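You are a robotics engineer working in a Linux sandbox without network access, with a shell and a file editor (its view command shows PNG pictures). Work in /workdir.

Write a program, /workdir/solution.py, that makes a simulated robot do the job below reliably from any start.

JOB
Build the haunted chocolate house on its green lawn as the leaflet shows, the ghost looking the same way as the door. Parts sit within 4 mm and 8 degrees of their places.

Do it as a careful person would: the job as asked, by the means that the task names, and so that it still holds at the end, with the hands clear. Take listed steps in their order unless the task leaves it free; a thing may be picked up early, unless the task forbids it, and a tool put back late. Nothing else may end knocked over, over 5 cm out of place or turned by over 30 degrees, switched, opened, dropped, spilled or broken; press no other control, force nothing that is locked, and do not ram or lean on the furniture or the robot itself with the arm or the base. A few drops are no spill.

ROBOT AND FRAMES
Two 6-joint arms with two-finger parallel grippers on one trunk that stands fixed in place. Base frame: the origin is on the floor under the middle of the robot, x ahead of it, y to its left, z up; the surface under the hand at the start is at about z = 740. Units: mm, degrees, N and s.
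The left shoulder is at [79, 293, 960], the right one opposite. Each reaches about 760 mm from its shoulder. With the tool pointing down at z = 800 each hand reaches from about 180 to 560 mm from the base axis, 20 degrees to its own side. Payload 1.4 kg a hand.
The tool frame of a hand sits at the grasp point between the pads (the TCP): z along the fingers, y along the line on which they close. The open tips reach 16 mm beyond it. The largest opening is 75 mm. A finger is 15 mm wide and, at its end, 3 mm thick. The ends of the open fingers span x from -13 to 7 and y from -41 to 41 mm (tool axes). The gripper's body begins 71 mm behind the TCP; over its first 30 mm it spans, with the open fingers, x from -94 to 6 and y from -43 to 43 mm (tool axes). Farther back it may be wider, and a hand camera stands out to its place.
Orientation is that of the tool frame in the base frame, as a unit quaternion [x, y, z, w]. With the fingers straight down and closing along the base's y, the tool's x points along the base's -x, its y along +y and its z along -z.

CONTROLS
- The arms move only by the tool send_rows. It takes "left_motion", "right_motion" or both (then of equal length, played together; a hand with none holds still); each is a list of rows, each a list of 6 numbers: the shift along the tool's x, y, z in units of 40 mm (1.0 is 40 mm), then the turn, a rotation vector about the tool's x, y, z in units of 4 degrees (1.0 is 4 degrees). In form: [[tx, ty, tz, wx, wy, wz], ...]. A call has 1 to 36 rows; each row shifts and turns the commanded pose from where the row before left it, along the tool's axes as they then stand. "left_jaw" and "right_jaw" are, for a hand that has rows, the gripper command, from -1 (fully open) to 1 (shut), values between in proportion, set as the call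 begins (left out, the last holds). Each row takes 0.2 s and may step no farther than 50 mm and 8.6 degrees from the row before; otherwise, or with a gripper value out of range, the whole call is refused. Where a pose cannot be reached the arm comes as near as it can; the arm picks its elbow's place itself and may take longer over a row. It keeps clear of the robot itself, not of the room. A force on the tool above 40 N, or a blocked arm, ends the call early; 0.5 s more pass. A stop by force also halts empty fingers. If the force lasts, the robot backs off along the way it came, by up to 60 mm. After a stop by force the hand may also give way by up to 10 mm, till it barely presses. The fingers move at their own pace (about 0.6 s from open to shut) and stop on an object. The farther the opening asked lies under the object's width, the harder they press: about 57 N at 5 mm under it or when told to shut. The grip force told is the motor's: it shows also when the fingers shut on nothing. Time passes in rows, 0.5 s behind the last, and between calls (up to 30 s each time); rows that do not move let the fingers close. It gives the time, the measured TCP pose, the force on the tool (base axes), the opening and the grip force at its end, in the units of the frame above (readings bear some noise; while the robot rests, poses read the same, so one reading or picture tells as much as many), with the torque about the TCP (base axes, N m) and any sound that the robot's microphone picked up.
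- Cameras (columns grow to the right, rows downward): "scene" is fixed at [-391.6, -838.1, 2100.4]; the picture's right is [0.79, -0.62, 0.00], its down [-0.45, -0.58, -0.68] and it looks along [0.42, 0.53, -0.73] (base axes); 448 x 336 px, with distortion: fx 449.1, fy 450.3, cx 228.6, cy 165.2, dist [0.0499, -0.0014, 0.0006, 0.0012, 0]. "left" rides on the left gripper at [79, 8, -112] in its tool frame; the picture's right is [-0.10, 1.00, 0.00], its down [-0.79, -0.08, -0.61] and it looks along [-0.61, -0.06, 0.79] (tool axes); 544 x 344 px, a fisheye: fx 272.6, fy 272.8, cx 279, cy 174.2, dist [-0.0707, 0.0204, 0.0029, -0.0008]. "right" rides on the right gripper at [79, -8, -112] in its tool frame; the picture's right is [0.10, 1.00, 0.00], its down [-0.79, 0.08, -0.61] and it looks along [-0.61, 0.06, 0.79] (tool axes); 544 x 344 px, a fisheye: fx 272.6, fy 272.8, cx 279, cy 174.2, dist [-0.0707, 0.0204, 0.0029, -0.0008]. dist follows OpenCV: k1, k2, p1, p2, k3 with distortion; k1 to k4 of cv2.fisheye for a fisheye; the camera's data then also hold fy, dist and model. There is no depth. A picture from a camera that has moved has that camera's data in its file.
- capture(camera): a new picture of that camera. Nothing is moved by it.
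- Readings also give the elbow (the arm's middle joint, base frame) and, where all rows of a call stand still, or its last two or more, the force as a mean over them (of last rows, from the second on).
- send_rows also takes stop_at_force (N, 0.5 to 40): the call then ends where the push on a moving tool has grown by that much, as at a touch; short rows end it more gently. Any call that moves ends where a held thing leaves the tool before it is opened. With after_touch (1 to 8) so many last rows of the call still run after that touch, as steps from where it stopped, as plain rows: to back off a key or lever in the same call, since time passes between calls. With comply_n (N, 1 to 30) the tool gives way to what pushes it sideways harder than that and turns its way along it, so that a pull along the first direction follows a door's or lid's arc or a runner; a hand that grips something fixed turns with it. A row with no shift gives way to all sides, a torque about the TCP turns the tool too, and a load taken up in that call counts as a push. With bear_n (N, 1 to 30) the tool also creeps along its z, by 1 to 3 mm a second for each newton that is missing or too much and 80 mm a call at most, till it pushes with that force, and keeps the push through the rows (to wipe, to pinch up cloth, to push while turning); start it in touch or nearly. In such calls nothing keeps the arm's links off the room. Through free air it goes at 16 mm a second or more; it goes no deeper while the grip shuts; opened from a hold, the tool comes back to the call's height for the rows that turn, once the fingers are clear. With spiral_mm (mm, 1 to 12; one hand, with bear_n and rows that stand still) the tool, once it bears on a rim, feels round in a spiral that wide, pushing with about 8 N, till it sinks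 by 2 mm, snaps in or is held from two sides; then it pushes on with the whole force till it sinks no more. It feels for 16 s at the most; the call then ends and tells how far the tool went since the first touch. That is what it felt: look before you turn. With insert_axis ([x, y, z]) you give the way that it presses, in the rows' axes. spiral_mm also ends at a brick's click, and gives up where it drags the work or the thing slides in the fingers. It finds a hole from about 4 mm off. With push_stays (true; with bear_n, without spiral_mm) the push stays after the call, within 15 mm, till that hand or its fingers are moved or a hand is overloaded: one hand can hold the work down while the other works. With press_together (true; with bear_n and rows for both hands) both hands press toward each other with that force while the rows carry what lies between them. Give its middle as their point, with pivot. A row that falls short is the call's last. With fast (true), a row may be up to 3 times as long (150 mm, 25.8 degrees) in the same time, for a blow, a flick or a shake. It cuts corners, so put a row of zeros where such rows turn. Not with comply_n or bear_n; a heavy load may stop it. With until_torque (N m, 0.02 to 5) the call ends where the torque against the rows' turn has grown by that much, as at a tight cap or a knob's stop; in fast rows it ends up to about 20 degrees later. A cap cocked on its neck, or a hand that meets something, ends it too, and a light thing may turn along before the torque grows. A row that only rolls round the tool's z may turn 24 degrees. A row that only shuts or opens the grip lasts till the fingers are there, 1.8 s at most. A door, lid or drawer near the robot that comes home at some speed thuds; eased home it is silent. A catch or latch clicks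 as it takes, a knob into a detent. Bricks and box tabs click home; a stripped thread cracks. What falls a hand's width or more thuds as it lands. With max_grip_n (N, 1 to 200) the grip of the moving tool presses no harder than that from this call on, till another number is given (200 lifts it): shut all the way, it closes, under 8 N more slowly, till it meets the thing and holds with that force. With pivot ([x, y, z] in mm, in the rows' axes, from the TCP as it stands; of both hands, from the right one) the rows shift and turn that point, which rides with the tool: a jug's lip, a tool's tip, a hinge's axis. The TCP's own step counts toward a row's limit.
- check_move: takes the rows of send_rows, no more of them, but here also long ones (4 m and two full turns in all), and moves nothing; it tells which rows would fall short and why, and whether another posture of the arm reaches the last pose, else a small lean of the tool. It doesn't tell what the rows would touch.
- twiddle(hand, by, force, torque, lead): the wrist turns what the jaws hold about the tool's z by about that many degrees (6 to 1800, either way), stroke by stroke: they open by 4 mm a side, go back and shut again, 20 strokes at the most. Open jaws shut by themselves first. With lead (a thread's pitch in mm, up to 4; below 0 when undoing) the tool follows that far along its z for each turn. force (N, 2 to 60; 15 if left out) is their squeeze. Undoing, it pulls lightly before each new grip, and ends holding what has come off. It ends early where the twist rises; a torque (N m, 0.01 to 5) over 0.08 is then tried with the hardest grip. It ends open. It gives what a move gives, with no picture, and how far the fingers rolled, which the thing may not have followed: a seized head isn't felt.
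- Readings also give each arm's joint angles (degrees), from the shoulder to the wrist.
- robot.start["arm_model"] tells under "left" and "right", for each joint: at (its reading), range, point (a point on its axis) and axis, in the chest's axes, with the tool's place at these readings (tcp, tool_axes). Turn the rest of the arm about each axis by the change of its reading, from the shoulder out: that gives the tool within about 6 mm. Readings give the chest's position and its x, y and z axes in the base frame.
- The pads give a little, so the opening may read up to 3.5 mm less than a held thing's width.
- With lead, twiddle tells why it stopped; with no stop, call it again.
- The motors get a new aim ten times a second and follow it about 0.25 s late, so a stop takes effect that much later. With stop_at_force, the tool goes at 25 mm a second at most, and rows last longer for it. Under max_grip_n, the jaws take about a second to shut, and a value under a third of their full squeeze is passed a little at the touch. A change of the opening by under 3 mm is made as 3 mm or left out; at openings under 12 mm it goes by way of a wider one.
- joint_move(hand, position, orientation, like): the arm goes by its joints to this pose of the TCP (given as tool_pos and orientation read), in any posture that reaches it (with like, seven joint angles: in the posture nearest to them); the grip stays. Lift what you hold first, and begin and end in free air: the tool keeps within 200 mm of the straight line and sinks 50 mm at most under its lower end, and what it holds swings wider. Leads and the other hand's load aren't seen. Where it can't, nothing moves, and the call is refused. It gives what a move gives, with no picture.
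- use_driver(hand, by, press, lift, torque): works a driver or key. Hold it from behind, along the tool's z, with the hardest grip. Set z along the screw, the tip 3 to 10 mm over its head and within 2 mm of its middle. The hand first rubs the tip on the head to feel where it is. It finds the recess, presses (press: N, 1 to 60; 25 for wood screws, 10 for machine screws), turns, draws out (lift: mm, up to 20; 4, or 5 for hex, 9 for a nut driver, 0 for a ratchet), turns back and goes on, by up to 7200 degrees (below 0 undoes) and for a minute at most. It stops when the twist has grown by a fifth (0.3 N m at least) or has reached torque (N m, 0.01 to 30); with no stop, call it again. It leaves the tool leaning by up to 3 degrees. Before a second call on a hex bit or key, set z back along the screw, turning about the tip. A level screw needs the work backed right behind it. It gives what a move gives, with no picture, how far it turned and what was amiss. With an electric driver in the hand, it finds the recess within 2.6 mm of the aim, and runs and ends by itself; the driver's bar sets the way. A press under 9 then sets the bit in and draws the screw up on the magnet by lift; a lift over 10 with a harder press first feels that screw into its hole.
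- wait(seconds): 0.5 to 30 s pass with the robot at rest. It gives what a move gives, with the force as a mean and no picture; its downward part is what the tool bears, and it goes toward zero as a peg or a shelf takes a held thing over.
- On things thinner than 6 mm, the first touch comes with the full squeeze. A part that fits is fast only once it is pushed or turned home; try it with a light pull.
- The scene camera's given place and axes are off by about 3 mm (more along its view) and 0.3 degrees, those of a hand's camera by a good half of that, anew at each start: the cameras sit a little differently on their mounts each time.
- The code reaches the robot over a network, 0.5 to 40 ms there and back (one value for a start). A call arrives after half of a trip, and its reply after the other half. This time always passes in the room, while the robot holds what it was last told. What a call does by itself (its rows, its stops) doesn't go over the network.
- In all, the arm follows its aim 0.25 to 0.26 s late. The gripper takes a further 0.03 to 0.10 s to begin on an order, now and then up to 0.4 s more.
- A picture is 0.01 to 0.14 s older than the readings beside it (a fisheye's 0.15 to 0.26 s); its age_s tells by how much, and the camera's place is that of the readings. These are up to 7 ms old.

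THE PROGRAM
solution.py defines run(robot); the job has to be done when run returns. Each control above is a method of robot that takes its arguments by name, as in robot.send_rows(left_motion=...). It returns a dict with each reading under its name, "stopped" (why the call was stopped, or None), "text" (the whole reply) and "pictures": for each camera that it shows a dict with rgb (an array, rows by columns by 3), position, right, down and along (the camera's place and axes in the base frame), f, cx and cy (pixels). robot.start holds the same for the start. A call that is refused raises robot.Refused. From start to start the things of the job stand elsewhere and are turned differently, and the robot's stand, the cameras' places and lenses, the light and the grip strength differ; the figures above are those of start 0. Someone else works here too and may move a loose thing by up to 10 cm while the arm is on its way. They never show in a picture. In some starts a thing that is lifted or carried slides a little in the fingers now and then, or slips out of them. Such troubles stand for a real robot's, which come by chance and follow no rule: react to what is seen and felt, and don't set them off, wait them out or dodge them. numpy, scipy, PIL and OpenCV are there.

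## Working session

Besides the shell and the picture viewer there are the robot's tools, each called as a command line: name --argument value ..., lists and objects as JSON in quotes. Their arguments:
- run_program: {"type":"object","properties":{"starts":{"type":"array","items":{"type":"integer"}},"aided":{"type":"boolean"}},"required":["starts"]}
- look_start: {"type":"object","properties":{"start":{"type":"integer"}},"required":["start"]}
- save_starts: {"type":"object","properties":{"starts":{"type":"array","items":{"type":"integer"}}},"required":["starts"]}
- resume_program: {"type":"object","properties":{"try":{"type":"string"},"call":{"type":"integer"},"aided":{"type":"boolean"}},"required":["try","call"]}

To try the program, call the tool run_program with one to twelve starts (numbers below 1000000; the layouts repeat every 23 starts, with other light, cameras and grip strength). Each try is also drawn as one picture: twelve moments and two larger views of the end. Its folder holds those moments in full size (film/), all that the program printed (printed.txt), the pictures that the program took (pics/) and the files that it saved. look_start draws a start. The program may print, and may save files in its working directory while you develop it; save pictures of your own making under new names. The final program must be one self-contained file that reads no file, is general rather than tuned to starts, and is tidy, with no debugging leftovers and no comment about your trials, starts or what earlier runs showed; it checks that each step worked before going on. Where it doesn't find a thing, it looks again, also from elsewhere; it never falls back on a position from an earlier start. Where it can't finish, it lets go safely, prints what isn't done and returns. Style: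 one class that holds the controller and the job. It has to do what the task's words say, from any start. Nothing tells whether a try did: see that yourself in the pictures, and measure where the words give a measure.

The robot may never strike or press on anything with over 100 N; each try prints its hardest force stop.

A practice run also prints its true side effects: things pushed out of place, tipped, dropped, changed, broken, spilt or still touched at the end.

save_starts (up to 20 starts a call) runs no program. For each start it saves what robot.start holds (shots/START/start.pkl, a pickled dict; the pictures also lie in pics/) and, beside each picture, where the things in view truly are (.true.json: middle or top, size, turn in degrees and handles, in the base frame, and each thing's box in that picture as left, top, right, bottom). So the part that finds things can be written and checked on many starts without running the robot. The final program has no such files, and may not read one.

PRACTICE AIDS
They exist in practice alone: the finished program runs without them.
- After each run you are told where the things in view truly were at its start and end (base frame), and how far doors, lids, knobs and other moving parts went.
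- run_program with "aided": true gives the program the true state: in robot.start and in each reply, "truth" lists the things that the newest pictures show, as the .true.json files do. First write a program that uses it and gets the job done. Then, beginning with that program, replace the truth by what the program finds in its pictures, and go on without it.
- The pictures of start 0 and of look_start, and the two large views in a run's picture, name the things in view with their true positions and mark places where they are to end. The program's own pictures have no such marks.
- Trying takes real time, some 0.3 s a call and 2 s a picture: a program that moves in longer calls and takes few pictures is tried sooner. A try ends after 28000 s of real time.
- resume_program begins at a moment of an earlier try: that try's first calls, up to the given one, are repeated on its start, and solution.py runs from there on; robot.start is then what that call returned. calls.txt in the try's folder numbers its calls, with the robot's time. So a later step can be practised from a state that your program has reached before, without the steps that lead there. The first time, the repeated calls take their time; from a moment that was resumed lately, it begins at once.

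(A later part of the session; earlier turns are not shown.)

run_program --starts '[23,24,25,26,27,28,29,30,31,32,33,34]' --aided true

```text
start 23: the program ran to its end; ended at 1087 s after 859 calls; force stops 0; side effects: none; picture: runs/024_start23/film.png
truly, at the start (base frame, mm): chocolate lawn middle [433.0, 119.0, 748.0], turned -121.0 degrees; moon gable middle [501.0, 379.0, 807.0], turned -111.0 degrees; door gable middle [456.0, 396.0, 807.0], turned -111.0 degrees; purple roof middle [495.0, -170.0, 786.0], turned -90.0 degrees; side wall middle [411.0, 413.0, 780.0], turned -111.0 degrees; side wall middle [367.0, 430.0, 780.0], turned -111.0 degrees; round tower middle [276.0, -230.0, 799.0], turned 180.0 degrees; purple spire middle [487.0, -298.0, 772.0], turned 147.0 degrees; tombstone middle [332.0, 474.0, 770.0], turned -111.0 degrees; tombstone middle [312.0, 421.0, 770.0], turned -111.0 degrees; chocolate ghost middle [315.0, -90.0, 769.0], turned -75.0 degrees; chocolate pumpkin middle [599.0, -119.0, 763.0], turned -41.0 degrees; slotted block middle [411.0, 413.0, 749.0], turned -111.0 degrees
truly, at the end (base frame, mm): chocolate lawn middle [433.0, 118.0, 748.0], turned -121.0 degrees; moon gable middle [501.0, 108.0, 805.0], turned -121.0 degrees; door gable middle [430.0, 150.0, 805.0], turned -120.0 degrees; purple roof middle [464.0, 130.0, 852.0], turned -120.0 degrees; side wall middle [440.0, 85.0, 778.0], turned 149.0 degrees; round tower middle [421.0, 34.0, 805.0], turned -76.0 degrees; purple spire middle [421.0, 33.0, 887.0], turned 177.0 degrees; tombstone middle [409.0, 195.0, 768.0], turned -121.0 degrees; tombstone middle [431.0, 231.0, 768.0], turned -121.0 degrees; chocolate ghost middle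 [348.0, 67.0, 775.0], turned -119.0 degrees; chocolate pumpkin middle [372.0, 123.0, 769.0], turned 64.0 degrees; slotted block middle [411.0, 413.0, 749.0], turned -111.0 degrees
real 2085 s, cpu 125 s, sim 1086 s, left 0

start 24: the program ran to its end; ended at 821 s after 609 calls; force stops 0; side effects: none; picture: runs/024_start24/film.png
truly, at the start (base frame, mm): chocolate lawn middle [509.0, 31.0, 748.0], turned -24.0 degrees; moon gable middle [655.0, 283.0, 807.0], turned -95.0 degrees; door gable middle [607.0, 287.0, 807.0], turned -95.0 degrees; purple roof middle [641.0, -258.0, 786.0], turned -81.0 degrees; side wall middle [560.0, 291.0, 780.0], turned -95.0 degrees; side wall middle [512.0, 295.0, 780.0], turned -95.0 degrees; round tower middle [438.0, -219.0, 799.0], turned 85.0 degrees; purple spire middle [476.0, -368.0, 772.0], turned 88.0 degrees; tombstone middle [466.0, 327.0, 770.0], turned -95.0 degrees; tombstone middle [462.0, 271.0, 770.0], turned -95.0 degrees; chocolate ghost middle [618.0, -398.0, 769.0], turned -123.0 degrees; chocolate pumpkin middle [373.0, -308.0, 763.0], turned -140.0 degrees; slotted block middle [560.0, 291.0, 749.0], turned -95.0 degrees
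truly, at the end (base frame, mm): chocolate lawn middle [441.0, 46.0, 748.0], turned -101.0 degrees; moon gable middle [507.0, 58.0, 805.0], turned 79.0 degrees; door gable middle [427.0, 74.0, 805.0], turned -101.0 degrees; purple roof middle [468.0, 66.0, 852.0], turned -101.0 degrees; side wall middle [457.0, 16.0, 778.0], turned 169.0 degrees; side wall middle [477.0, 116.0, 778.0], turned 169.0 degrees; round tower middle [457.0, -38.0, 805.0], turned 88.0 degrees; purple spire middle [457.0, -39.0, 887.0], turned 106.0 degrees; tombstone middle [393.0, 110.0, 768.0], turned -101.0 degrees; tombstone middle [400.0, 152.0, 768.0], turned 79.0 degrees; chocolate ghost middle [377.0, -30.0, 775.0], turned -101.0 degrees; chocolate pumpkin middle [381.0, 30.0, 769.0], turned 89.0 degrees
real 1475 s, cpu 87 s, sim 821 s, left 0

start 25: the program ran to its end; ended at 985 s after 789 calls; force stops 1, the hardest at 40 N; side effects: none; picture: runs/024_start25/film.png
truly, at the start (base frame, mm): chocolate lawn middle [461.0, 221.0, 748.0], turned -1.0 degrees; moon gable middle [529.0, 514.0, 807.0], turned -62.0 degrees; door gable middle [486.0, 491.0, 807.0], turned -62.0 degrees; purple roof middle [448.0, -196.0, 786.0], turned -85.0 degrees; side wall middle [444.0, 469.0, 780.0], turned -62.0 degrees; side wall middle [401.0, 447.0, 780.0], turned -62.0 degrees; round tower middle [544.0, 9.0, 799.0], turned -52.0 degrees; purple spire middle [284.0, -206.0, 772.0], turned 41.0 degrees; tombstone middle [346.0, 449.0, 770.0], turned -62.0 degrees; tombstone middle [372.0, 400.0, 770.0], turned -62.0 degrees; chocolate ghost middle [323.0, -12.0, 769.0], turned 73.0 degrees; chocolate pumpkin middle [256.0, 294.0, 763.0], turned -29.0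 degrees; slotted block middle [444.0, 469.0, 749.0], turned -62.0 degrees
truly, at the end (base frame, mm): chocolate lawn middle [461.0, 221.0, 748.0], turned -1.0 degrees; moon gable middle [436.0, 284.0, 805.0], turned 179.0 degrees; door gable middle [436.0, 203.0, 805.0], turned -1.0 degrees; purple roof middle [436.0, 244.0, 852.0], turned 0.0 degrees; side wall middle [385.0, 244.0, 778.0], turned -90.0 degrees; round tower middle [542.0, 252.0, 805.0], turned -67.0 degrees; purple spire middle [542.0, 251.0, 887.0], turned 86.0 degrees; tombstone middle [406.0, 162.0, 768.0], turned 179.0 degrees; tombstone middle [365.0, 163.0, 768.0], turned 179.0 degrees; chocolate ghost middle [323.0, -12.0, 769.0], turned 73.0 degrees; chocolate pumpkin middle [487.0, 165.0, 769.0], turned -180.0 degrees; slotted block middle [444.0, 469.0, 749.0], turned -62.0 degrees
real 1801 s, cpu 124 s, sim 985 s, left 1

start 26: the program ran to its end; ended at 896 s after 689 calls; force stops 0; side effects: none; picture: runs/024_start26/film.png
truly, at the start (base frame, mm): chocolate lawn middle [436.0, 110.0, 748.0], turned -103.0 degrees; moon gable middle [566.0, 374.0, 807.0], turned -97.0 degrees; door gable middle [519.0, 380.0, 807.0], turned -97.0 degrees; purple roof middle [646.0, -33.0, 786.0], turned -87.0 degrees; side wall middle [471.0, 386.0, 780.0], turned -97.0 degrees; side wall middle [424.0, 393.0, 780.0], turned -97.0 degrees; round tower middle [351.0, -203.0, 799.0], turned -11.0 degrees; purple spire middle [638.0, 110.0, 772.0], turned 101.0 degrees; tombstone middle [380.0, 427.0, 770.0], turned -97.0 degrees; tombstone middle [372.0, 371.0, 770.0], turned -97.0 degrees; chocolate ghost middle [450.0, -334.0, 769.0], turned 75.0 degrees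; chocolate pumpkin middle [543.0, -275.0, 763.0], turned -124.0 degrees; slotted block middle [471.0, 386.0, 749.0], turned -97.0 degrees
truly, at the end (base frame, mm): chocolate lawn middle [436.0, 110.0, 748.0], turned -103.0 degrees; moon gable middle [503.0, 119.0, 805.0], turned 77.0 degrees; door gable middle [424.0, 139.0, 805.0], turned -103.0 degrees; purple roof middle [462.0, 129.0, 852.0], turned -104.0 degrees; side wall middle [452.0, 79.0, 778.0], turned 167.0 degrees; round tower middle [449.0, 24.0, 805.0], turned -7.0 degrees; purple spire middle [449.0, 24.0, 887.0], turned 150.0 degrees; tombstone middle [390.0, 176.0, 768.0], turned -103.0 degrees; tombstone middle [400.0, 216.0, 768.0], turned -103.0 degrees; chocolate ghost middle [370.0, 35.0, 775.0], turned -108.0 degrees; chocolate pumpkin middle [375.0, 95.0, 769.0], turned -78.0 degrees; slotted block middle [471.0, 386.0, 749.0], turned -97.0 degrees
real 1550 s, cpu 100 s, sim 896 s, left 0

start 27: the program ran to its end; ended at 945 s after 713 calls; force stops 0; side effects: none; picture: runs/024_start27/film.png
truly, at the start (base frame, mm): chocolate lawn middle [413.0, 122.0, 748.0], turned 87.0 degrees; moon gable middle [502.0, 416.0, 807.0], turned -78.0 degrees; door gable middle [455.0, 406.0, 807.0], turned -78.0 degrees; purple roof middle [446.0, -252.0, 786.0], turned -98.0 degrees; side wall middle [408.0, 395.0, 780.0], turned -78.0 degrees; side wall middle [361.0, 385.0, 780.0], turned -78.0 degrees; round tower middle [374.0, -127.0, 799.0], turned 63.0 degrees; purple spire middle [259.0, 11.0, 772.0], turned 29.0 degrees; tombstone middle [308.0, 402.0, 770.0], turned -78.0 degrees; tombstone middle [320.0, 347.0, 770.0], turned -78.0 degrees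; chocolate ghost middle [211.0, 226.0, 769.0], turned -9.0 degrees; chocolate pumpkin middle [287.0, -85.0, 763.0], turned 117.0 degrees; slotted block middle [408.0, 395.0, 749.0], turned -78.0 degrees
truly, at the end (base frame, mm): chocolate lawn middle [415.0, 139.0, 748.0], turned 161.0 degrees; moon gable middle [419.0, 72.0, 805.0], turned 162.0 degrees; door gable middle [445.0, 150.0, 805.0], turned 162.0 degrees; purple roof middle [432.0, 111.0, 852.0], turned -18.0 degrees; side wall middle [383.0, 127.0, 778.0], turned 72.0 degrees; round tower middle [329.0, 135.0, 805.0], turned 75.0 degrees; purple spire middle [330.0, 135.0, 887.0], turned 9.0 degrees; tombstone middle [486.0, 179.0, 768.0], turned -19.0 degrees; tombstone middle [525.0, 166.0, 768.0], turned -18.0 degrees; chocolate ghost middle [347.0, 212.0, 775.0], turned 158.0 degrees; chocolate pumpkin middle [406.0, 201.0, 769.0], turned 159.0 degrees; slotted block middle [408.0, 395.0, 749.0], turned -78.0 degrees
real 1802 s, cpu 118 s, sim 945 s, left 0

start 28: the program ran to its end; ended at 322 s after 219 calls; force stops 0; side effects: none; picture: runs/024_start28/film.png
truly, at the start (base frame, mm): chocolate lawn middle [551.0, 160.0, 748.0], turned 1.0 degrees; moon gable middle [668.0, 366.0, 807.0], turned -123.0 degrees; door gable middle [628.0, 392.0, 807.0], turned -123.0 degrees; purple roof middle [581.0, -30.0, 786.0], turned -5.0 degrees; side wall middle [587.0, 418.0, 780.0], turned -123.0 degrees; side wall middle [547.0, 444.0, 780.0], turned -123.0 degrees; round tower middle [361.0, -51.0, 799.0], turned -122.0 degrees; purple spire middle [358.0, -157.0, 772.0], turned -109.0 degrees; tombstone middle [522.0, 494.0, 770.0], turned -123.0 degrees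; tombstone middle [492.0, 447.0, 770.0], turned -123.0 degrees; chocolate ghost middle [511.0, -162.0, 769.0], turned 69.0 degrees; chocolate pumpkin middle [409.0, 333.0, 763.0], turned -140.0 degrees; slotted block middle [587.0, 418.0, 749.0], turned -123.0 degrees
truly, at the end (base frame, mm): chocolate lawn middle [475.0, 159.0, 748.0], turned 1.0 degrees; moon gable middle [449.0, 221.0, 805.0], turned -179.0 degrees; door gable middle [497.0, 490.0, 807.0], turned -74.0 degrees; purple roof middle [581.0, -30.0, 786.0], turned -5.0 degrees; side wall middle [501.0, 182.0, 778.0], turned 91.0 degrees; side wall middle [399.0, 180.0, 778.0], turned 91.0 degrees; round tower middle [361.0, -51.0, 799.0], turned -122.0 degrees; purple spire middle [358.0, -157.0, 772.0], turned -109.0 degrees; tombstone middle [351.0, 477.0, 770.0], turned -74.0 degrees; tombstone middle [366.0, 423.0, 770.0], turned -74.0 degrees; chocolate ghost middle [511.0, -162.0, 769.0], turned 69.0 degrees; chocolate pumpkin middle [409.0, 333.0, 763.0], turned -140.0 degrees; slotted block middle [451.0, 476.0, 749.0], turned -74.0 degrees
real 549 s, cpu 37 s, sim 322 s, left 8

start 29: the program ran to its end; ended at 863 s after 639 calls; force stops 0; side effects: none; picture: runs/024_start29/film.png
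truly, at the start (base frame, mm): chocolate lawn middle [504.0, 167.0, 748.0], turned -112.0 degrees; moon gable middle [544.0, 418.0, 807.0], turned -116.0 degrees; door gable middle [501.0, 439.0, 807.0], turned -116.0 degrees; purple roof middle [612.0, -106.0, 786.0], turned -10.0 degrees; side wall middle [458.0, 460.0, 780.0], turned -116.0 degrees; side wall middle [415.0, 481.0, 780.0], turned -116.0 degrees; round tower middle [383.0, -208.0, 799.0], turned -131.0 degrees; purple spire middle [297.0, -2.0, 772.0], turned -16.0 degrees; tombstone middle [384.0, 527.0, 770.0], turned -116.0 degrees; tombstone middle [359.0, 476.0, 770.0], turned -116.0 degrees; chocolate ghost middle [412.0, -41.0, 769.0], turned -87.0 degrees; chocolate pumpkin middle [299.0, -108.0, 763.0], turned 160.0 degrees; slotted block middle [458.0, 460.0, 749.0], turned -116.0 degrees
truly, at the end (base frame, mm): chocolate lawn middle [426.0, 172.0, 748.0], turned -170.0 degrees; moon gable middle [463.0, 115.0, 805.0], turned -170.0 degrees; purple roof middle [455.0, 157.0, 852.0], turned 11.0 degrees; side wall middle [405.0, 146.0, 778.0], turned 101.0 degrees; round tower middle [354.0, 127.0, 805.0], turned -107.0 degrees; purple spire middle [354.0, 127.0, 887.0], turned -5.0 degrees; chocolate ghost middle [472.0, -15.0, 754.0], turned -55.0 degrees; slotted block middle [458.0, 460.0, 749.0], turned -116.0 degrees
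real 1537 s, cpu 107 s, sim 863 s, left 1

start 30: the program ran to its end; ended at 1248 s after 818 calls; force stops 0; side effects: none; picture: runs/024_start30/film.png
truly, at the start (base frame, mm): chocolate lawn middle [524.0, 207.0, 748.0], turned 176.0 degrees; moon gable middle [569.0, 411.0, 807.0], turned -95.0 degrees; door gable middle [521.0, 415.0, 807.0], turned -95.0 degrees; purple roof middle [619.0, -49.0, 786.0], turned -109.0 degrees; side wall middle [473.0, 420.0, 780.0], turned -95.0 degrees; side wall middle [425.0, 424.0, 780.0], turned -95.0 degrees; round tower middle [480.0, -112.0, 799.0], turned -126.0 degrees; purple spire middle [566.0, -316.0, 772.0], turned -154.0 degrees; tombstone middle [380.0, 457.0, 770.0], turned -95.0 degrees; tombstone middle [375.0, 401.0, 770.0], turned -95.0 degrees; chocolate ghost middle [432.0, 13.0, 769.0], turned -113.0 degrees; chocolate pumpkin middle [423.0, -295.0, 763.0], turned 93.0 degrees; slotted block middle [473.0, 420.0, 749.0], turned -95.0 degrees
truly, at the end (base frame, mm): chocolate lawn middle [465.0, 169.0, 748.0], turned 178.0 degrees; moon gable middle [488.0, 104.0, 805.0], turned 178.0 degrees; door gable middle [491.0, 188.0, 805.0], turned 178.0 degrees; purple roof middle [489.0, 145.0, 852.0], turned 178.0 degrees; side wall middle [438.0, 148.0, 778.0], turned 87.0 degrees; round tower middle [541.0, -83.0, 760.0], turned -64.0 degrees; purple spire middle [566.0, -316.0, 772.0], turned -154.0 degrees; tombstone middle [380.0, 457.0, 770.0], turned -95.0 degrees; tombstone middle [375.0, 401.0, 770.0], turned -95.0 degrees; chocolate ghost middle [432.0, 13.0, 769.0], turned -113.0 degrees; chocolate pumpkin middle [423.0, -295.0, 763.0], turned 93.0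 degrees; slotted block middle [473.0, 420.0, 749.0], turned -95.0 degrees
real 1747 s, cpu 130 s, sim 1248 s, left 6

start 31: the program ran to its end; ended at 1661 s after 1141 calls; force stops 0; side effects: none; picture: runs/024_start31/film.png
truly, at the start (base frame, mm): chocolate lawn middle [497.0, 182.0, 748.0], turned -26.0 degrees; moon gable middle [572.0, 495.0, 807.0], turned -74.0 degrees; door gable middle [526.0, 482.0, 807.0], turned -74.0 degrees; purple roof middle [489.0, -72.0, 786.0], turned 81.0 degrees; side wall middle [479.0, 469.0, 780.0], turned -74.0 degrees; side wall middle [433.0, 456.0, 780.0], turned -74.0 degrees; round tower middle [624.0, -36.0, 799.0], turned -171.0 degrees; purple spire middle [351.0, -70.0, 772.0], turned 177.0 degrees; tombstone middle [379.0, 470.0, 770.0], turned -74.0 degrees; tombstone middle [394.0, 416.0, 770.0], turned -74.0 degrees; chocolate ghost middle [346.0, -230.0, 769.0], turned 119.0 degrees; chocolate pumpkin middle [506.0, -198.0, 763.0], turned 51.0 degrees; slotted block middle [479.0, 469.0, 749.0], turned -74.0 degrees
truly, at the end (base frame, mm): chocolate lawn middle [498.0, 183.0, 748.0], turned -26.0 degrees; moon gable middle [503.0, 250.0, 805.0], turned -26.0 degrees; door gable middle [467.0, 176.0, 805.0], turned -26.0 degrees; purple roof middle [486.0, 214.0, 852.0], turned 154.0 degrees; side wall middle [439.0, 236.0, 778.0], turned -116.0 degrees; round tower middle [584.0, 177.0, 805.0], turned -109.0 degrees; purple spire middle [584.0, 177.0, 887.0], turned -102.0 degrees; tombstone middle [423.0, 153.0, 768.0], turned 154.0 degrees; tombstone middle [385.0, 171.0, 768.0], turned 154.0 degrees; chocolate ghost middle [285.0, -116.0, 755.0], turned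 -124.0 degrees; chocolate pumpkin middle [498.0, 120.0, 769.0], turned 89.0 degrees; slotted block middle [481.0, 470.0, 749.0], turned -75.0 degrees
real 2500 s, cpu 163 s, sim 1661 s, left 1

start 32: the program ran to its end; ended at 776 s after 582 calls; force stops 0; side effects: none; picture: runs/024_start32/film.png
truly, at the start (base frame, mm): chocolate lawn middle [418.0, 98.0, 748.0], turned -93.0 degrees; moon gable middle [536.0, 359.0, 807.0], turned -83.0 degrees; door gable middle [488.0, 354.0, 807.0], turned -83.0 degrees; purple roof middle [472.0, -254.0, 786.0], turned 14.0 degrees; side wall middle [440.0, 348.0, 780.0], turned -83.0 degrees; side wall middle [392.0, 343.0, 780.0], turned -83.0 degrees; round tower middle [342.0, -177.0, 799.0], turned -23.0 degrees; purple spire middle [453.0, -91.0, 772.0], turned 166.0 degrees; tombstone middle [342.0, 365.0, 770.0], turned -83.0 degrees; tombstone middle [348.0, 309.0, 770.0], turned -83.0 degrees; chocolate ghost middle [267.0, -49.0, 769.0], turned 135.0 degrees; chocolate pumpkin middle [535.0, -89.0, 763.0], turned 116.0 degrees; slotted block middle [440.0, 348.0, 749.0], turned -83.0 degrees; leaflet middle [726.0, 104.0, 873.0], turned -95.0 degrees
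truly, at the end (base frame, mm): chocolate lawn middle [418.0, 98.0, 748.0], turned -93.0 degrees; moon gable middle [483.0, 119.0, 805.0], turned 87.0 degrees; door gable middle [401.0, 124.0, 805.0], turned -93.0 degrees; purple roof middle [445.0, 121.0, 852.0], turned 87.0 degrees; side wall middle [439.0, 71.0, 778.0], turned -3.0 degrees; side wall middle [444.0, 172.0, 778.0], turned -3.0 degrees; round tower middle [447.0, 17.0, 805.0], turned 50.0 degrees; purple spire middle [447.0, 17.0, 887.0], turned 179.0 degrees; tombstone middle [362.0, 156.0, 768.0], turned -93.0 degrees; tombstone middle [365.0, 197.0, 768.0], turned 87.0 degrees; chocolate ghost middle [366.0, 13.0, 775.0], turned -90.0 degrees; chocolate pumpkin middle [361.0, 74.0, 769.0], turned -23.0 degrees; slotted block middle [440.0, 348.0, 749.0], turned -83.0 degrees
real 1391 s, cpu 93 s, sim 776 s, left 0

start 33: the program ran to its end; ended at 973 s after 747 calls; force stops 0; side effects: none; picture: runs/024_start33/film.png
truly, at the start (base frame, mm): chocolate lawn middle [404.0, 48.0, 748.0], turned -163.0 degrees; moon gable middle [432.0, 382.0, 807.0], turned -64.0 degrees; door gable middle [389.0, 361.0, 807.0], turned -64.0 degrees; purple roof middle [525.0, -323.0, 786.0], turned 49.0 degrees; side wall middle [346.0, 340.0, 780.0], turned -64.0 degrees; side wall middle [303.0, 319.0, 780.0], turned -64.0 degrees; round tower middle [302.0, -203.0, 799.0], turned 64.0 degrees; purple spire middle [252.0, -362.0, 772.0], turned -151.0 degrees; tombstone middle [247.0, 323.0, 770.0], turned -64.0 degrees; tombstone middle [272.0, 273.0, 770.0], turned -64.0 degrees; chocolate ghost middle [398.0, -160.0, 769.0], turned 141.0 degrees; chocolate pumpkin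 middle [342.0, -373.0, 763.0], turned 132.0 degrees; slotted block middle [346.0, 340.0, 749.0], turned -64.0 degrees
truly, at the end (base frame, mm): chocolate lawn middle [372.0, 27.0, 748.0], turned 164.0 degrees; moon gable middle [379.0, -41.0, 805.0], turned -16.0 degrees; door gable middle [401.0, 39.0, 805.0], turned 164.0 degrees; purple roof middle [390.0, -1.0, 852.0], turned 164.0 degrees; side wall middle [340.0, 13.0, 778.0], turned -106.0 degrees; round tower middle [287.0, 19.0, 805.0], turned 139.0 degrees; purple spire middle [287.0, 18.0, 887.0], turned 29.0 degrees; tombstone middle [440.0, 70.0, 768.0], turned -16.0 degrees; tombstone middle [481.0, 58.0, 768.0], turned -15.0 degrees; chocolate ghost middle [301.0, 98.0, 775.0], turned 170.0 degrees; chocolate pumpkin middle [360.0, 89.0, 769.0], turned -50.0 degrees; slotted block middle [346.0, 340.0, 749.0], turned -64.0 degrees
real 1797 s, cpu 114 s, sim 973 s, left 0

start 34: the program ran to its end; ended at 616 s after 445 calls; force stops 0; side effects: none; picture: runs/024_start34/film.png
truly, at the start (base frame, mm): chocolate lawn middle [541.0, 132.0, 748.0], turned 103.0 degrees; moon gable middle [659.0, 383.0, 807.0], turned -105.0 degrees; door gable middle [612.0, 396.0, 807.0], turned -105.0 degrees; purple roof middle [607.0, -231.0, 786.0], turned -100.0 degrees; side wall middle [566.0, 409.0, 780.0], turned -105.0 degrees; side wall middle [520.0, 422.0, 780.0], turned -105.0 degrees; round tower middle [500.0, -408.0, 799.0], turned 11.0 degrees; purple spire middle [472.0, -150.0, 772.0], turned 139.0 degrees; tombstone middle [481.0, 461.0, 770.0], turned -105.0 degrees; tombstone middle [466.0, 407.0, 770.0], turned -105.0 degrees; chocolate ghost middle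 [407.0, -258.0, 769.0], turned -157.0 degrees; chocolate pumpkin middle [398.0, -74.0, 763.0], turned -116.0 degrees; slotted block middle [566.0, 409.0, 749.0], turned -105.0 degrees
truly, at the end (base frame, mm): chocolate lawn middle [460.0, 111.0, 748.0], turned -92.0 degrees; moon gable middle [524.0, 134.0, 805.0], turned -92.0 degrees; door gable middle [442.0, 138.0, 805.0], turned -91.0 degrees; purple roof middle [485.0, 136.0, 852.0], turned -93.0 degrees; side wall middle [485.0, 187.0, 778.0], turned 178.0 degrees; round tower middle [490.0, 31.0, 805.0], turned 77.0 degrees; purple spire middle [491.0, 31.0, 887.0], turned -163.0 degrees; tombstone middle [485.0, 462.0, 770.0], turned -106.0 degrees; tombstone middle [469.0, 409.0, 770.0], turned -106.0 degrees; chocolate ghost middle [407.0, -258.0, 769.0], turned -157.0 degrees; chocolate pumpkin middle [398.0, -74.0, 763.0], turned -116.0 degrees; slotted block middle [569.0, 409.0, 749.0], turned -106.0 degrees
real 1073 s, cpu 62 s, sim 616 s, left 4
```

```bash
cd /workdir
cat > ev.sh <<'E'
#!/bin/bash
# troubles only
for r in "$@"; do echo "== $r"; grep -E 'Trouble|STOP|DRAG|seek .*\]$|False|NO WATCH|Traceback|Error|CHECK|Not done' runs/$r/log.txt | grep -v 'DRAGGED True' | sed -E 's/ +/ /g; s/\[ /[/g; s/\.[0-9]\]/]/; s/Trouble: //' | uniq -c | sed -E 's/^ +1 //' | cut -c1-150; done
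E
./ev.sh 024_start{23,24,25,26,27,28,32,33,34}
```

```text
== 024_start23
the tombstone did not go in
the pumpkin is not where it was
[739 904] PLACED ghost [0.3 0.2 1.1 -0. 0. 12. ] False
[797 996] PLACED ghost [0.2 0.1 1.2 -0.3 -0. -5.9] False
[842 1057] CHECK
== 024_start24
[26 36] DRAG lawn [508.3 33.2 -23.7] -> [428.3 33.2 -103.7] 9
the lawn is not where it was
[36 59] DRAG lawn [596.9 6.6 -23.4] -> [436.9 46.6 -103.4] 9
[136 191] DRAG block [560.2 294.5 -95. ] -> [440.2 294.5 -95. ] 7
[249 335] DRAG block [442.7 292.9 -95.1] -> [522.7 292.9 -95.1] 5
[266 361] DRAG block [522.3 294.2 -95.4] -> [562.3 294.2 -95.4] 3
[592 787] CHECK
== 024_start25
a pose is out of reach
[245 323] STOP left [-8.2, 7.3, -2.5] [40.8, 69.3, 0.0, 28.4, 71.7, 103.5, -109.0] stopped in row 2 (left hand): the force on the tool passed its limi
the arm was stopped
      2 the tombstone did not go in
      2 the ghost is not where it was
the fingers are not at the ghost
      2 the ghost is not where it was
the fingers are not at the ghost
the ghost is not where it was
the fingers are not at the ghost
the ghost is not where it was
      2 the fingers are not at the ghost
the ghost is not where it was
Not done: ghost
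== 024_start26
[672 866] CHECK
== 024_start27
[26 37] DRAG lawn [412.8 129.9 87.2] -> [372.8 129.9 147.2] 7
the lawn is not where it was
[36 58] DRAG lawn [478.8 71.7 86.9] -> [398.8 151.7 166.9] 9
the ghost is not where it was
[695 908] CHECK
== 024_start28
[26 37] seek block 0.20 False 10.3s
[52 84] DRAG lawn [549.6 159.2 0.6] -> [469.6 159.2 0.6] 5
[181 265] DRAG block [587.1 417.8 -123.3] -> [447.1 477.8 -73.3] 8
[218 320] STOP left [-1.2, -0.3, -0.6] [-18.2, 49.7, 0.0, 49.2, 81.0, 89.0, -94.5] stopped in row 10 (left hand): the held thing left the tool; the co
the arm was stopped
the door gable slipped out
[219 322] STOP left [-1.8, -0.5, -0.3] [-18.1, 50.0, 0.0, 41.7, 87.6, 89.1, -94.4] None
the arm was stopped
     56 a pose is out of reach
the door gable is not to be seen
     57 a pose is out of reach
the door gable is not to be seen
     57 a pose is out of reach
the door gable is not to be seen
     57 a pose is out of reach
the door gable is not to be seen
     57 a pose is out of reach
the door gable is not to be seen
     57 a pose is out of reach
the door gable is not to be seen
     57 a pose is out of reach
the door gable is not to be seen
     57 a pose is out of reach
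the door gable is not to be seen
     57 a pose is out of reach
the door gable is not to be seen
      3 a pose is out of reach
Not done: door gable, roof, tower, spire, tombstone, tombstone, pumpkin, ghost
== 024_start32
      2 the fingers are not at the tombstone
[565 746] CHECK
== 024_start33
[26 37] DRAG lawn [403.5 53.8 -163.2] -> [363.5 53.8 176.8] 3
[42 66] DRAG lawn [369.9 59.2 179.7] -> [369.9 19.2 159.7] 3
[306 422] NO WATCHER
[731 947] CHECK
== 024_start34
[26 38] DRAG lawn [543.2 133.7 102.7] -> [463.2 93.7 -97.3] 17
[43 78] DRAG lawn [526.2 116.3 -129.3] -> [446.2 116.3 -89.3] 6
[151 223] DRAG block [565.7 411.6 -105.4] -> [465.7 411.6 -25.4] 9
[270 373] DRAG block [473.5 411.6 -27.8] -> [553.5 411.6 -107.8] 9
[287 402] DRAG block [530.5 410.4 -97.3] -> [570.5 410.4 -107.3] 3
[441 609] STOP left [0.0, 0.3, -1.3] [-30.2, 26.1, 0.0, 119.4, -9.8, 53.4, -33.7] stopped in row 9 (left hand): the held thing left the tool; the comm
the arm was stopped
the tombstone slipped out
Traceback (most recent call last):
```

```bash
cd /workdir; for s in 29 30 31; do ./ev.sh 024_start$s | head -14; grep -B6 -m1 'held thing left' runs/024_start$s/log.txt | cut -c1-150; done
```

```text
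== 024_start29
[26 37] DRAG lawn [503.1 166.7 -112.4] -> [423.1 166.7 -172.4] 7
      7 the ghost is not where it was
[600 791] STOP left [0.0, 0.5, -0.1] [49.2, 41.7, 0.0, 83.7, 31.0, 113.6, 41.7] stopped in row 8 (left hand): the held thing left the tool; the comman
the arm was stopped
the ghost slipped out
the ghost is not where it was
[637 855] STOP left [2.1, -0.9, 0.1] [47.8, 29.8, 0.0, 75.8, 51.3, 122.3, 64.1] stopped in row 4 (left hand): the held thing left the tool; the comman
the arm was stopped
the ghost slipped out
Not done: ghost
[592 780.9]   look l lawn:46/127 side:67/15 moon:32/38 roof:86/101 towe:71/14 ghos:82/55 2.6s
[593 782.6]   play l 4 gap 55.1 lag [-0.1 -0.3  1.5] [ 0.2 -0.1 -0.2] F [-0.4, 0.9, 0.1] 
[595 783.6]   look l !lawn:38/140 side:87/15 moon:37/38 roof:83/103 towe:64/14 ghos:79/61 2.4s
[596 786.1]   play l 8 gap 55.1 lag [ 0.5 -0.3  0.8] [ 0.2  0.1 -0.1] F [0.0, 0.0, 0.4] 
[598 787.1]   look l lawn:83/155 side:56/9 moon:51/45 roof:83/72 ghos:65/78 2.3s
[599 789.2]   play l 1 gap 28.9 lag [ 0.9 -0.7  0.4] [ 0.1  0.1 -0.1] F [0.8, 0.2, 0.6] 
[600 791.2] STOP left [0.0, 0.5, -0.1] [49.2, 41.7, 0.0, 83.7, 31.0, 113.6, 41.7] stopped in row 8 (left hand): the held thing left the tool; the comm
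== 024_start30
[26 36] DRAG lawn [523.9 204.6 176.1] -> [443.9 164.6 176.1] 5
the lawn is not where it was
[36 57] DRAG lawn [610.1 161. 176.3] -> [450.1 161. 176.3] 9
[288 390] STOP right [-0.7, -0.7, 0.5] [23.7, 26.4, 0.0, 85.7, 38.9, 84.9, -3.5] stopped in row 10 (right hand): the held thing left the tool; the com
the arm was stopped
the tower slipped out
[292 396] seek tower 0.30 False 0.1s
[295 399] seek tower 0.26 False 0.2s
[298 405] seek tower 0.25 False 0.5s
[301 410] seek tower 0.21 False 0.3s
[304 413] seek tower 0.26 False 0.3s
[307 418] seek tower 0.26 False 0.2s
[310 421] seek tower 0.26 False 0.3s
[280 379.8]   look r lawn:93/228 moon:80/25 roof:92/98 towe:80/64 spir:100/16 ghos:70/40 2.6s
[281 381.6]   play r 5 gap 64.0 lag [-0.8  0.8  0.3] [0.  0.1 0.2] F [-1.2, 0.5, -0.4] 
[283 382.6]   look r lawn:93/208 side:0/1 moon:77/26 roof:87/79 towe:84/89 spir:96/23 ghos:75/40 2.7s
[284 384.8]   play r 7 gap 64.0 lag [-0.4 -0.7  0.3] [0.2 0.2 0.1] F [-0.2, -0.7, 0.2] 
[286 385.8]   look r lawn:97/188 side:0/1 moon:84/25 roof:90/68 towe:82/114 spir:79/19 ghos:80/44 2.9s
[287 387.8]   play r 1 gap 38.5 lag [ 0.1 -0.5  0.2] [ 0.1 -0.3  0.1] F [2.5, -0.2, 2.2] 
[288 390.6] STOP right [-0.7, -0.7, 0.5] [23.7, 26.4, 0.0, 85.7, 38.9, 84.9, -3.5] stopped in row 10 (right hand): the held thing left the tool; the c
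== 024_start31
[118 155] DRAG block [480.3 474.1 -74.9] -> [400.3 454.1 -64.9] 5
[224 287] DRAG block [402.9 452.8 -65. ] -> [482.9 472.8 -75. ] 5
[330 426] STOP left [0.9, -0.6, -0.5] [53.7, 38.0, 0.0, 100.3, 12.1, 100.4, 20.8] stopped in row 7 (left hand): the held thing left the tool; the comm
the arm was stopped
the spire slipped out
      4 the pumpkin is not where it was
[611 806] STOP right [0.9, -0.3, -0.9] [38.9, 22.9, 0.0, 108.3, 45.6, 89.6, -33.9] stopped in row 16 (right hand): the held thing left the tool; the c
the arm was stopped
the ghost slipped out
[615 811] seek ghost 0.23 False 0.1s
[618 813] seek ghost 0.22 False 0.2s
[621 819] seek ghost 0.29 False 0.3s
[624 824] seek ghost 0.30 False 0.3s
[322 416.7]   look l lawn:100/145 door:80/5 roof:50/4 towe:67/15 spir:92/64 ghos:86/44 pump:68/28 2.5s
[323 418.2]   play l 4 gap 69.9 lag [ 1.2 -1.   1.7] [-0.2  0.  -0. ] F [-0.3, 0.5, 0.5] 
[325 419.3]   look l lawn:100/146 door:100/4 roof:50/2 towe:83/12 spir:91/69 ghos:88/43 pump:78/27 2.1s
[326 421.6]   play l 8 gap 69.9 lag [-0.3 -1.6  0.4] [-0.2  0.1 -0. ] F [-0.5, 0.6, 0.1] 
[328 422.7]   look l lawn:100/101 towe:0/1 spir:68/87 ghos:89/27 pump:100/12 2.3s
[329 424.6]   play l 1 gap 44.0 lag [-0.2 -1.6 -0.5] [-0.1 -0.3 -0. ] F [0.8, -0.2, -0.1] 
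[330 426.3] STOP left [0.9, -0.6, -0.5] [53.7, 38.0, 0.0, 100.3, 12.1, 100.4, 20.8] stopped in row 7 (left hand): the held thing left the tool; the co
```

```bash
cd /workdir; cat > slip.py <<'E'
# every slip-out: heights, and where the thing truly ended
import pickle,sys,glob,re,numpy as np
np.set_printoptions(precision=0,suppress=True,linewidth=200)
for run in sorted(r for p in sys.argv[1:] for r in glob.glob('runs/'+p+'*')):
    log=pickle.load(open(run+'/calls.pkl','rb'));txt=open(run+'/log.txt').read()
    takes=[(int(a),k) for a,k in re.findall(r'\[(\d+) \S+ TAKE (.*?) (?:left|right) lean',txt)]
    for i,c in enumerate(log):
        if 'left the tool' in (c[3].get('stopped') or ''):
            h='left' if 'left_motion' in c[2] else 'right';kind=[k for n,k in takes if n<c[0]][-1]
            g=[d for d in log[:i] if 'max_grip_n' in d[2]][-1]
            before=[t for d in log[:i][-12:] if d[1]=='capture' for t in d[3].get('truth',[]) if kind in t['name']][-2:]
            seen=[]
            for d in log[i:i+40]:
                if 'max_grip_n' in d[2]: break
                seen+=[(t['centre'],t['tilt'],t['yaw'],t['foot_top_z']) for t in d[3].get('truth',[]) if d[1]=='capture' and kind in t['name']]
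            print(run[5:],c[0],kind,'grip at',np.array(g[3][h+'_tool_pos']),'stop',np.array(c[3][h+'_tool_pos'])-g[3][h+'_tool_pos'],'dt %.1f'%(c[3]['t']-g[3]['t']),re.findall(r'row \d+',c[3]['stopped']),'of',len(c[2][h+'_motion']),'gap',c[3][h+'_finger_gap'],[l for l in c[3]['text'].split('\n') if 'sound' in l or 'heard' in l])
            print('     was',before[-1:] and before[-1]['centre'],'now',seen[:1],seen[-1:] if seen[-1:]!=seen[:1] else '')
E
python3 slip.py 024 021; tail -22 runs/024_start34/log.txt | grep -v '  play'| cut -c1-160
```

```text
021_start20 369 tower grip at [ 327. -364.  837.] stop [56. 44. 81.] dt 3.7 ['row 4'] of 17 gap 9.9 []
     was [327.0, -362.0, 799.0] now [([316.0, -266.0, 760.0], 90, -167.0, [732.0, 787.0])] 
024_start28 218 door gable grip at [499. 488. 833.] stop [ 1.  0. 78.] dt 2.9 ['row 10'] of 10 gap 0.0 []
     was [497.0, 489.0, 807.0] now [] 
024_start29 600 ghost grip at [415. -50. 780.] stop [-1.  1. 53.] dt 2.0 ['row 8'] of 10 gap 10.5 []
     was [412.0, -41.0, 769.0] now [([412.0, -40.0, 769.0], 0, -86.0, [740.0, 798.0])] 
024_start29 637 ghost grip at [412. -46. 780.] stop [ 10.  29. 177.] dt 4.4 ['row 4'] of 19 gap 4.4 ['heard: thud']
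     was [412.0, -40.0, 769.0] now [] 
024_start30 288 tower grip at [ 481. -100.  850.] stop [ 0. -2. 79.] dt 2.8 ['row 10'] of 10 gap 18.7 []
     was [480.0, -112.0, 799.0] now [([541.0, -83.0, 760.0], 90, -64.0, [732.0, 787.0])] 
024_start31 330 spire grip at [351. -73. 760.] stop [ 1. -0. 36.] dt 1.7 ['row 7'] of 10 gap 29.7 []
     was [351.0, -70.0, 772.0] now [([344.0, -68.0, 772.0], 0, -166.0, [740.0, 805.0])] 
024_start31 611 ghost grip at [ 348. -228.  769.] stop [-22. 113.  76.] dt 5.8 ['row 16'] of 22 gap 12.4 []
     was [346.0, -230.0, 769.0] now [([285.0, -116.0, 755.0], 97, -124.0, [729.0, 780.0])] 
024_start34 441 tombstone grip at [492. 461. 785.] stop [ 0. -2. 60.] dt 2.1 ['row 9'] of 10 gap 9.9 []
     was [469.0, 409.0, 770.0] now [([485.0, 462.0, 770.0], 0, -106.0, [748.0, 792.0])] [([469.0, 409.0, 770.0], 0, -106.0, [748.0, 792.0])]
  File "solution.py", line 1830, in advance
    if (thing.pose is None or thing.missed) and not self.find(thing):
                                                    ~~~~~~~~~^^^^^^^
  File "solution.py", line 1520, in find
    if shown and self.try_fit(view, thing, 0.65) >= 0.65 or self.seek(thing, views):
                                                            ~~~~~~~~~^^^^^^^^^^^^^^
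  File "solution.py", line 1992, in seek
    found = super().seek(thing, views)
  File "solution.py", line 977, in seek
    guesses = self.candidates(thing, views)
  File "solution.py", line 949, in candidates
    total = sum(sample(image.astype(np.float32), (to_pixels(lens, apply(camera.astype(np.float32), points)) + 2) / 3)
                for camera, lens, image in maps)
  File "solution.py", line 949, in <genexpr>
    total = sum(sample(image.astype(np.float32), (to_pixels(lens, apply(camera.astype(np.float32), points)) + 2) / 3)
                ~~~~~~^^^^^^^^^^^^^^^^^^^^^^^^^^^^^^^^^^^^^^^^^^^^^^^^^^^^^^^^^^^^^^^^^^^^^^^^^^^^^^^^^^^^^^^^^^^^^^^
  File "solution.py", line 195, in sample
    return cv2.remap(image, pixels.astype(np.float32), None, cv2.INTER_LINEAR, borderMode=cv2.BORDER_REPLICATE)
           ~~~~~~~~~^^^^^^^^^^^^^^^^^^^^^^^^^^^^^^^^^^^^^^^^^^^^^^^^^^^^^^^^^^^^^^^^^^^^^^^^^^^^^^^^^^^^^^^^^^^
cv2.error: OpenCV(4.12.0) /io/opencv/modules/imgproc/src/imgwarp.cpp:1713: error: (-215:Assertion failed) dst.cols < SHRT_MAX && dst.rows < SHRT_MAX && src.cols
```

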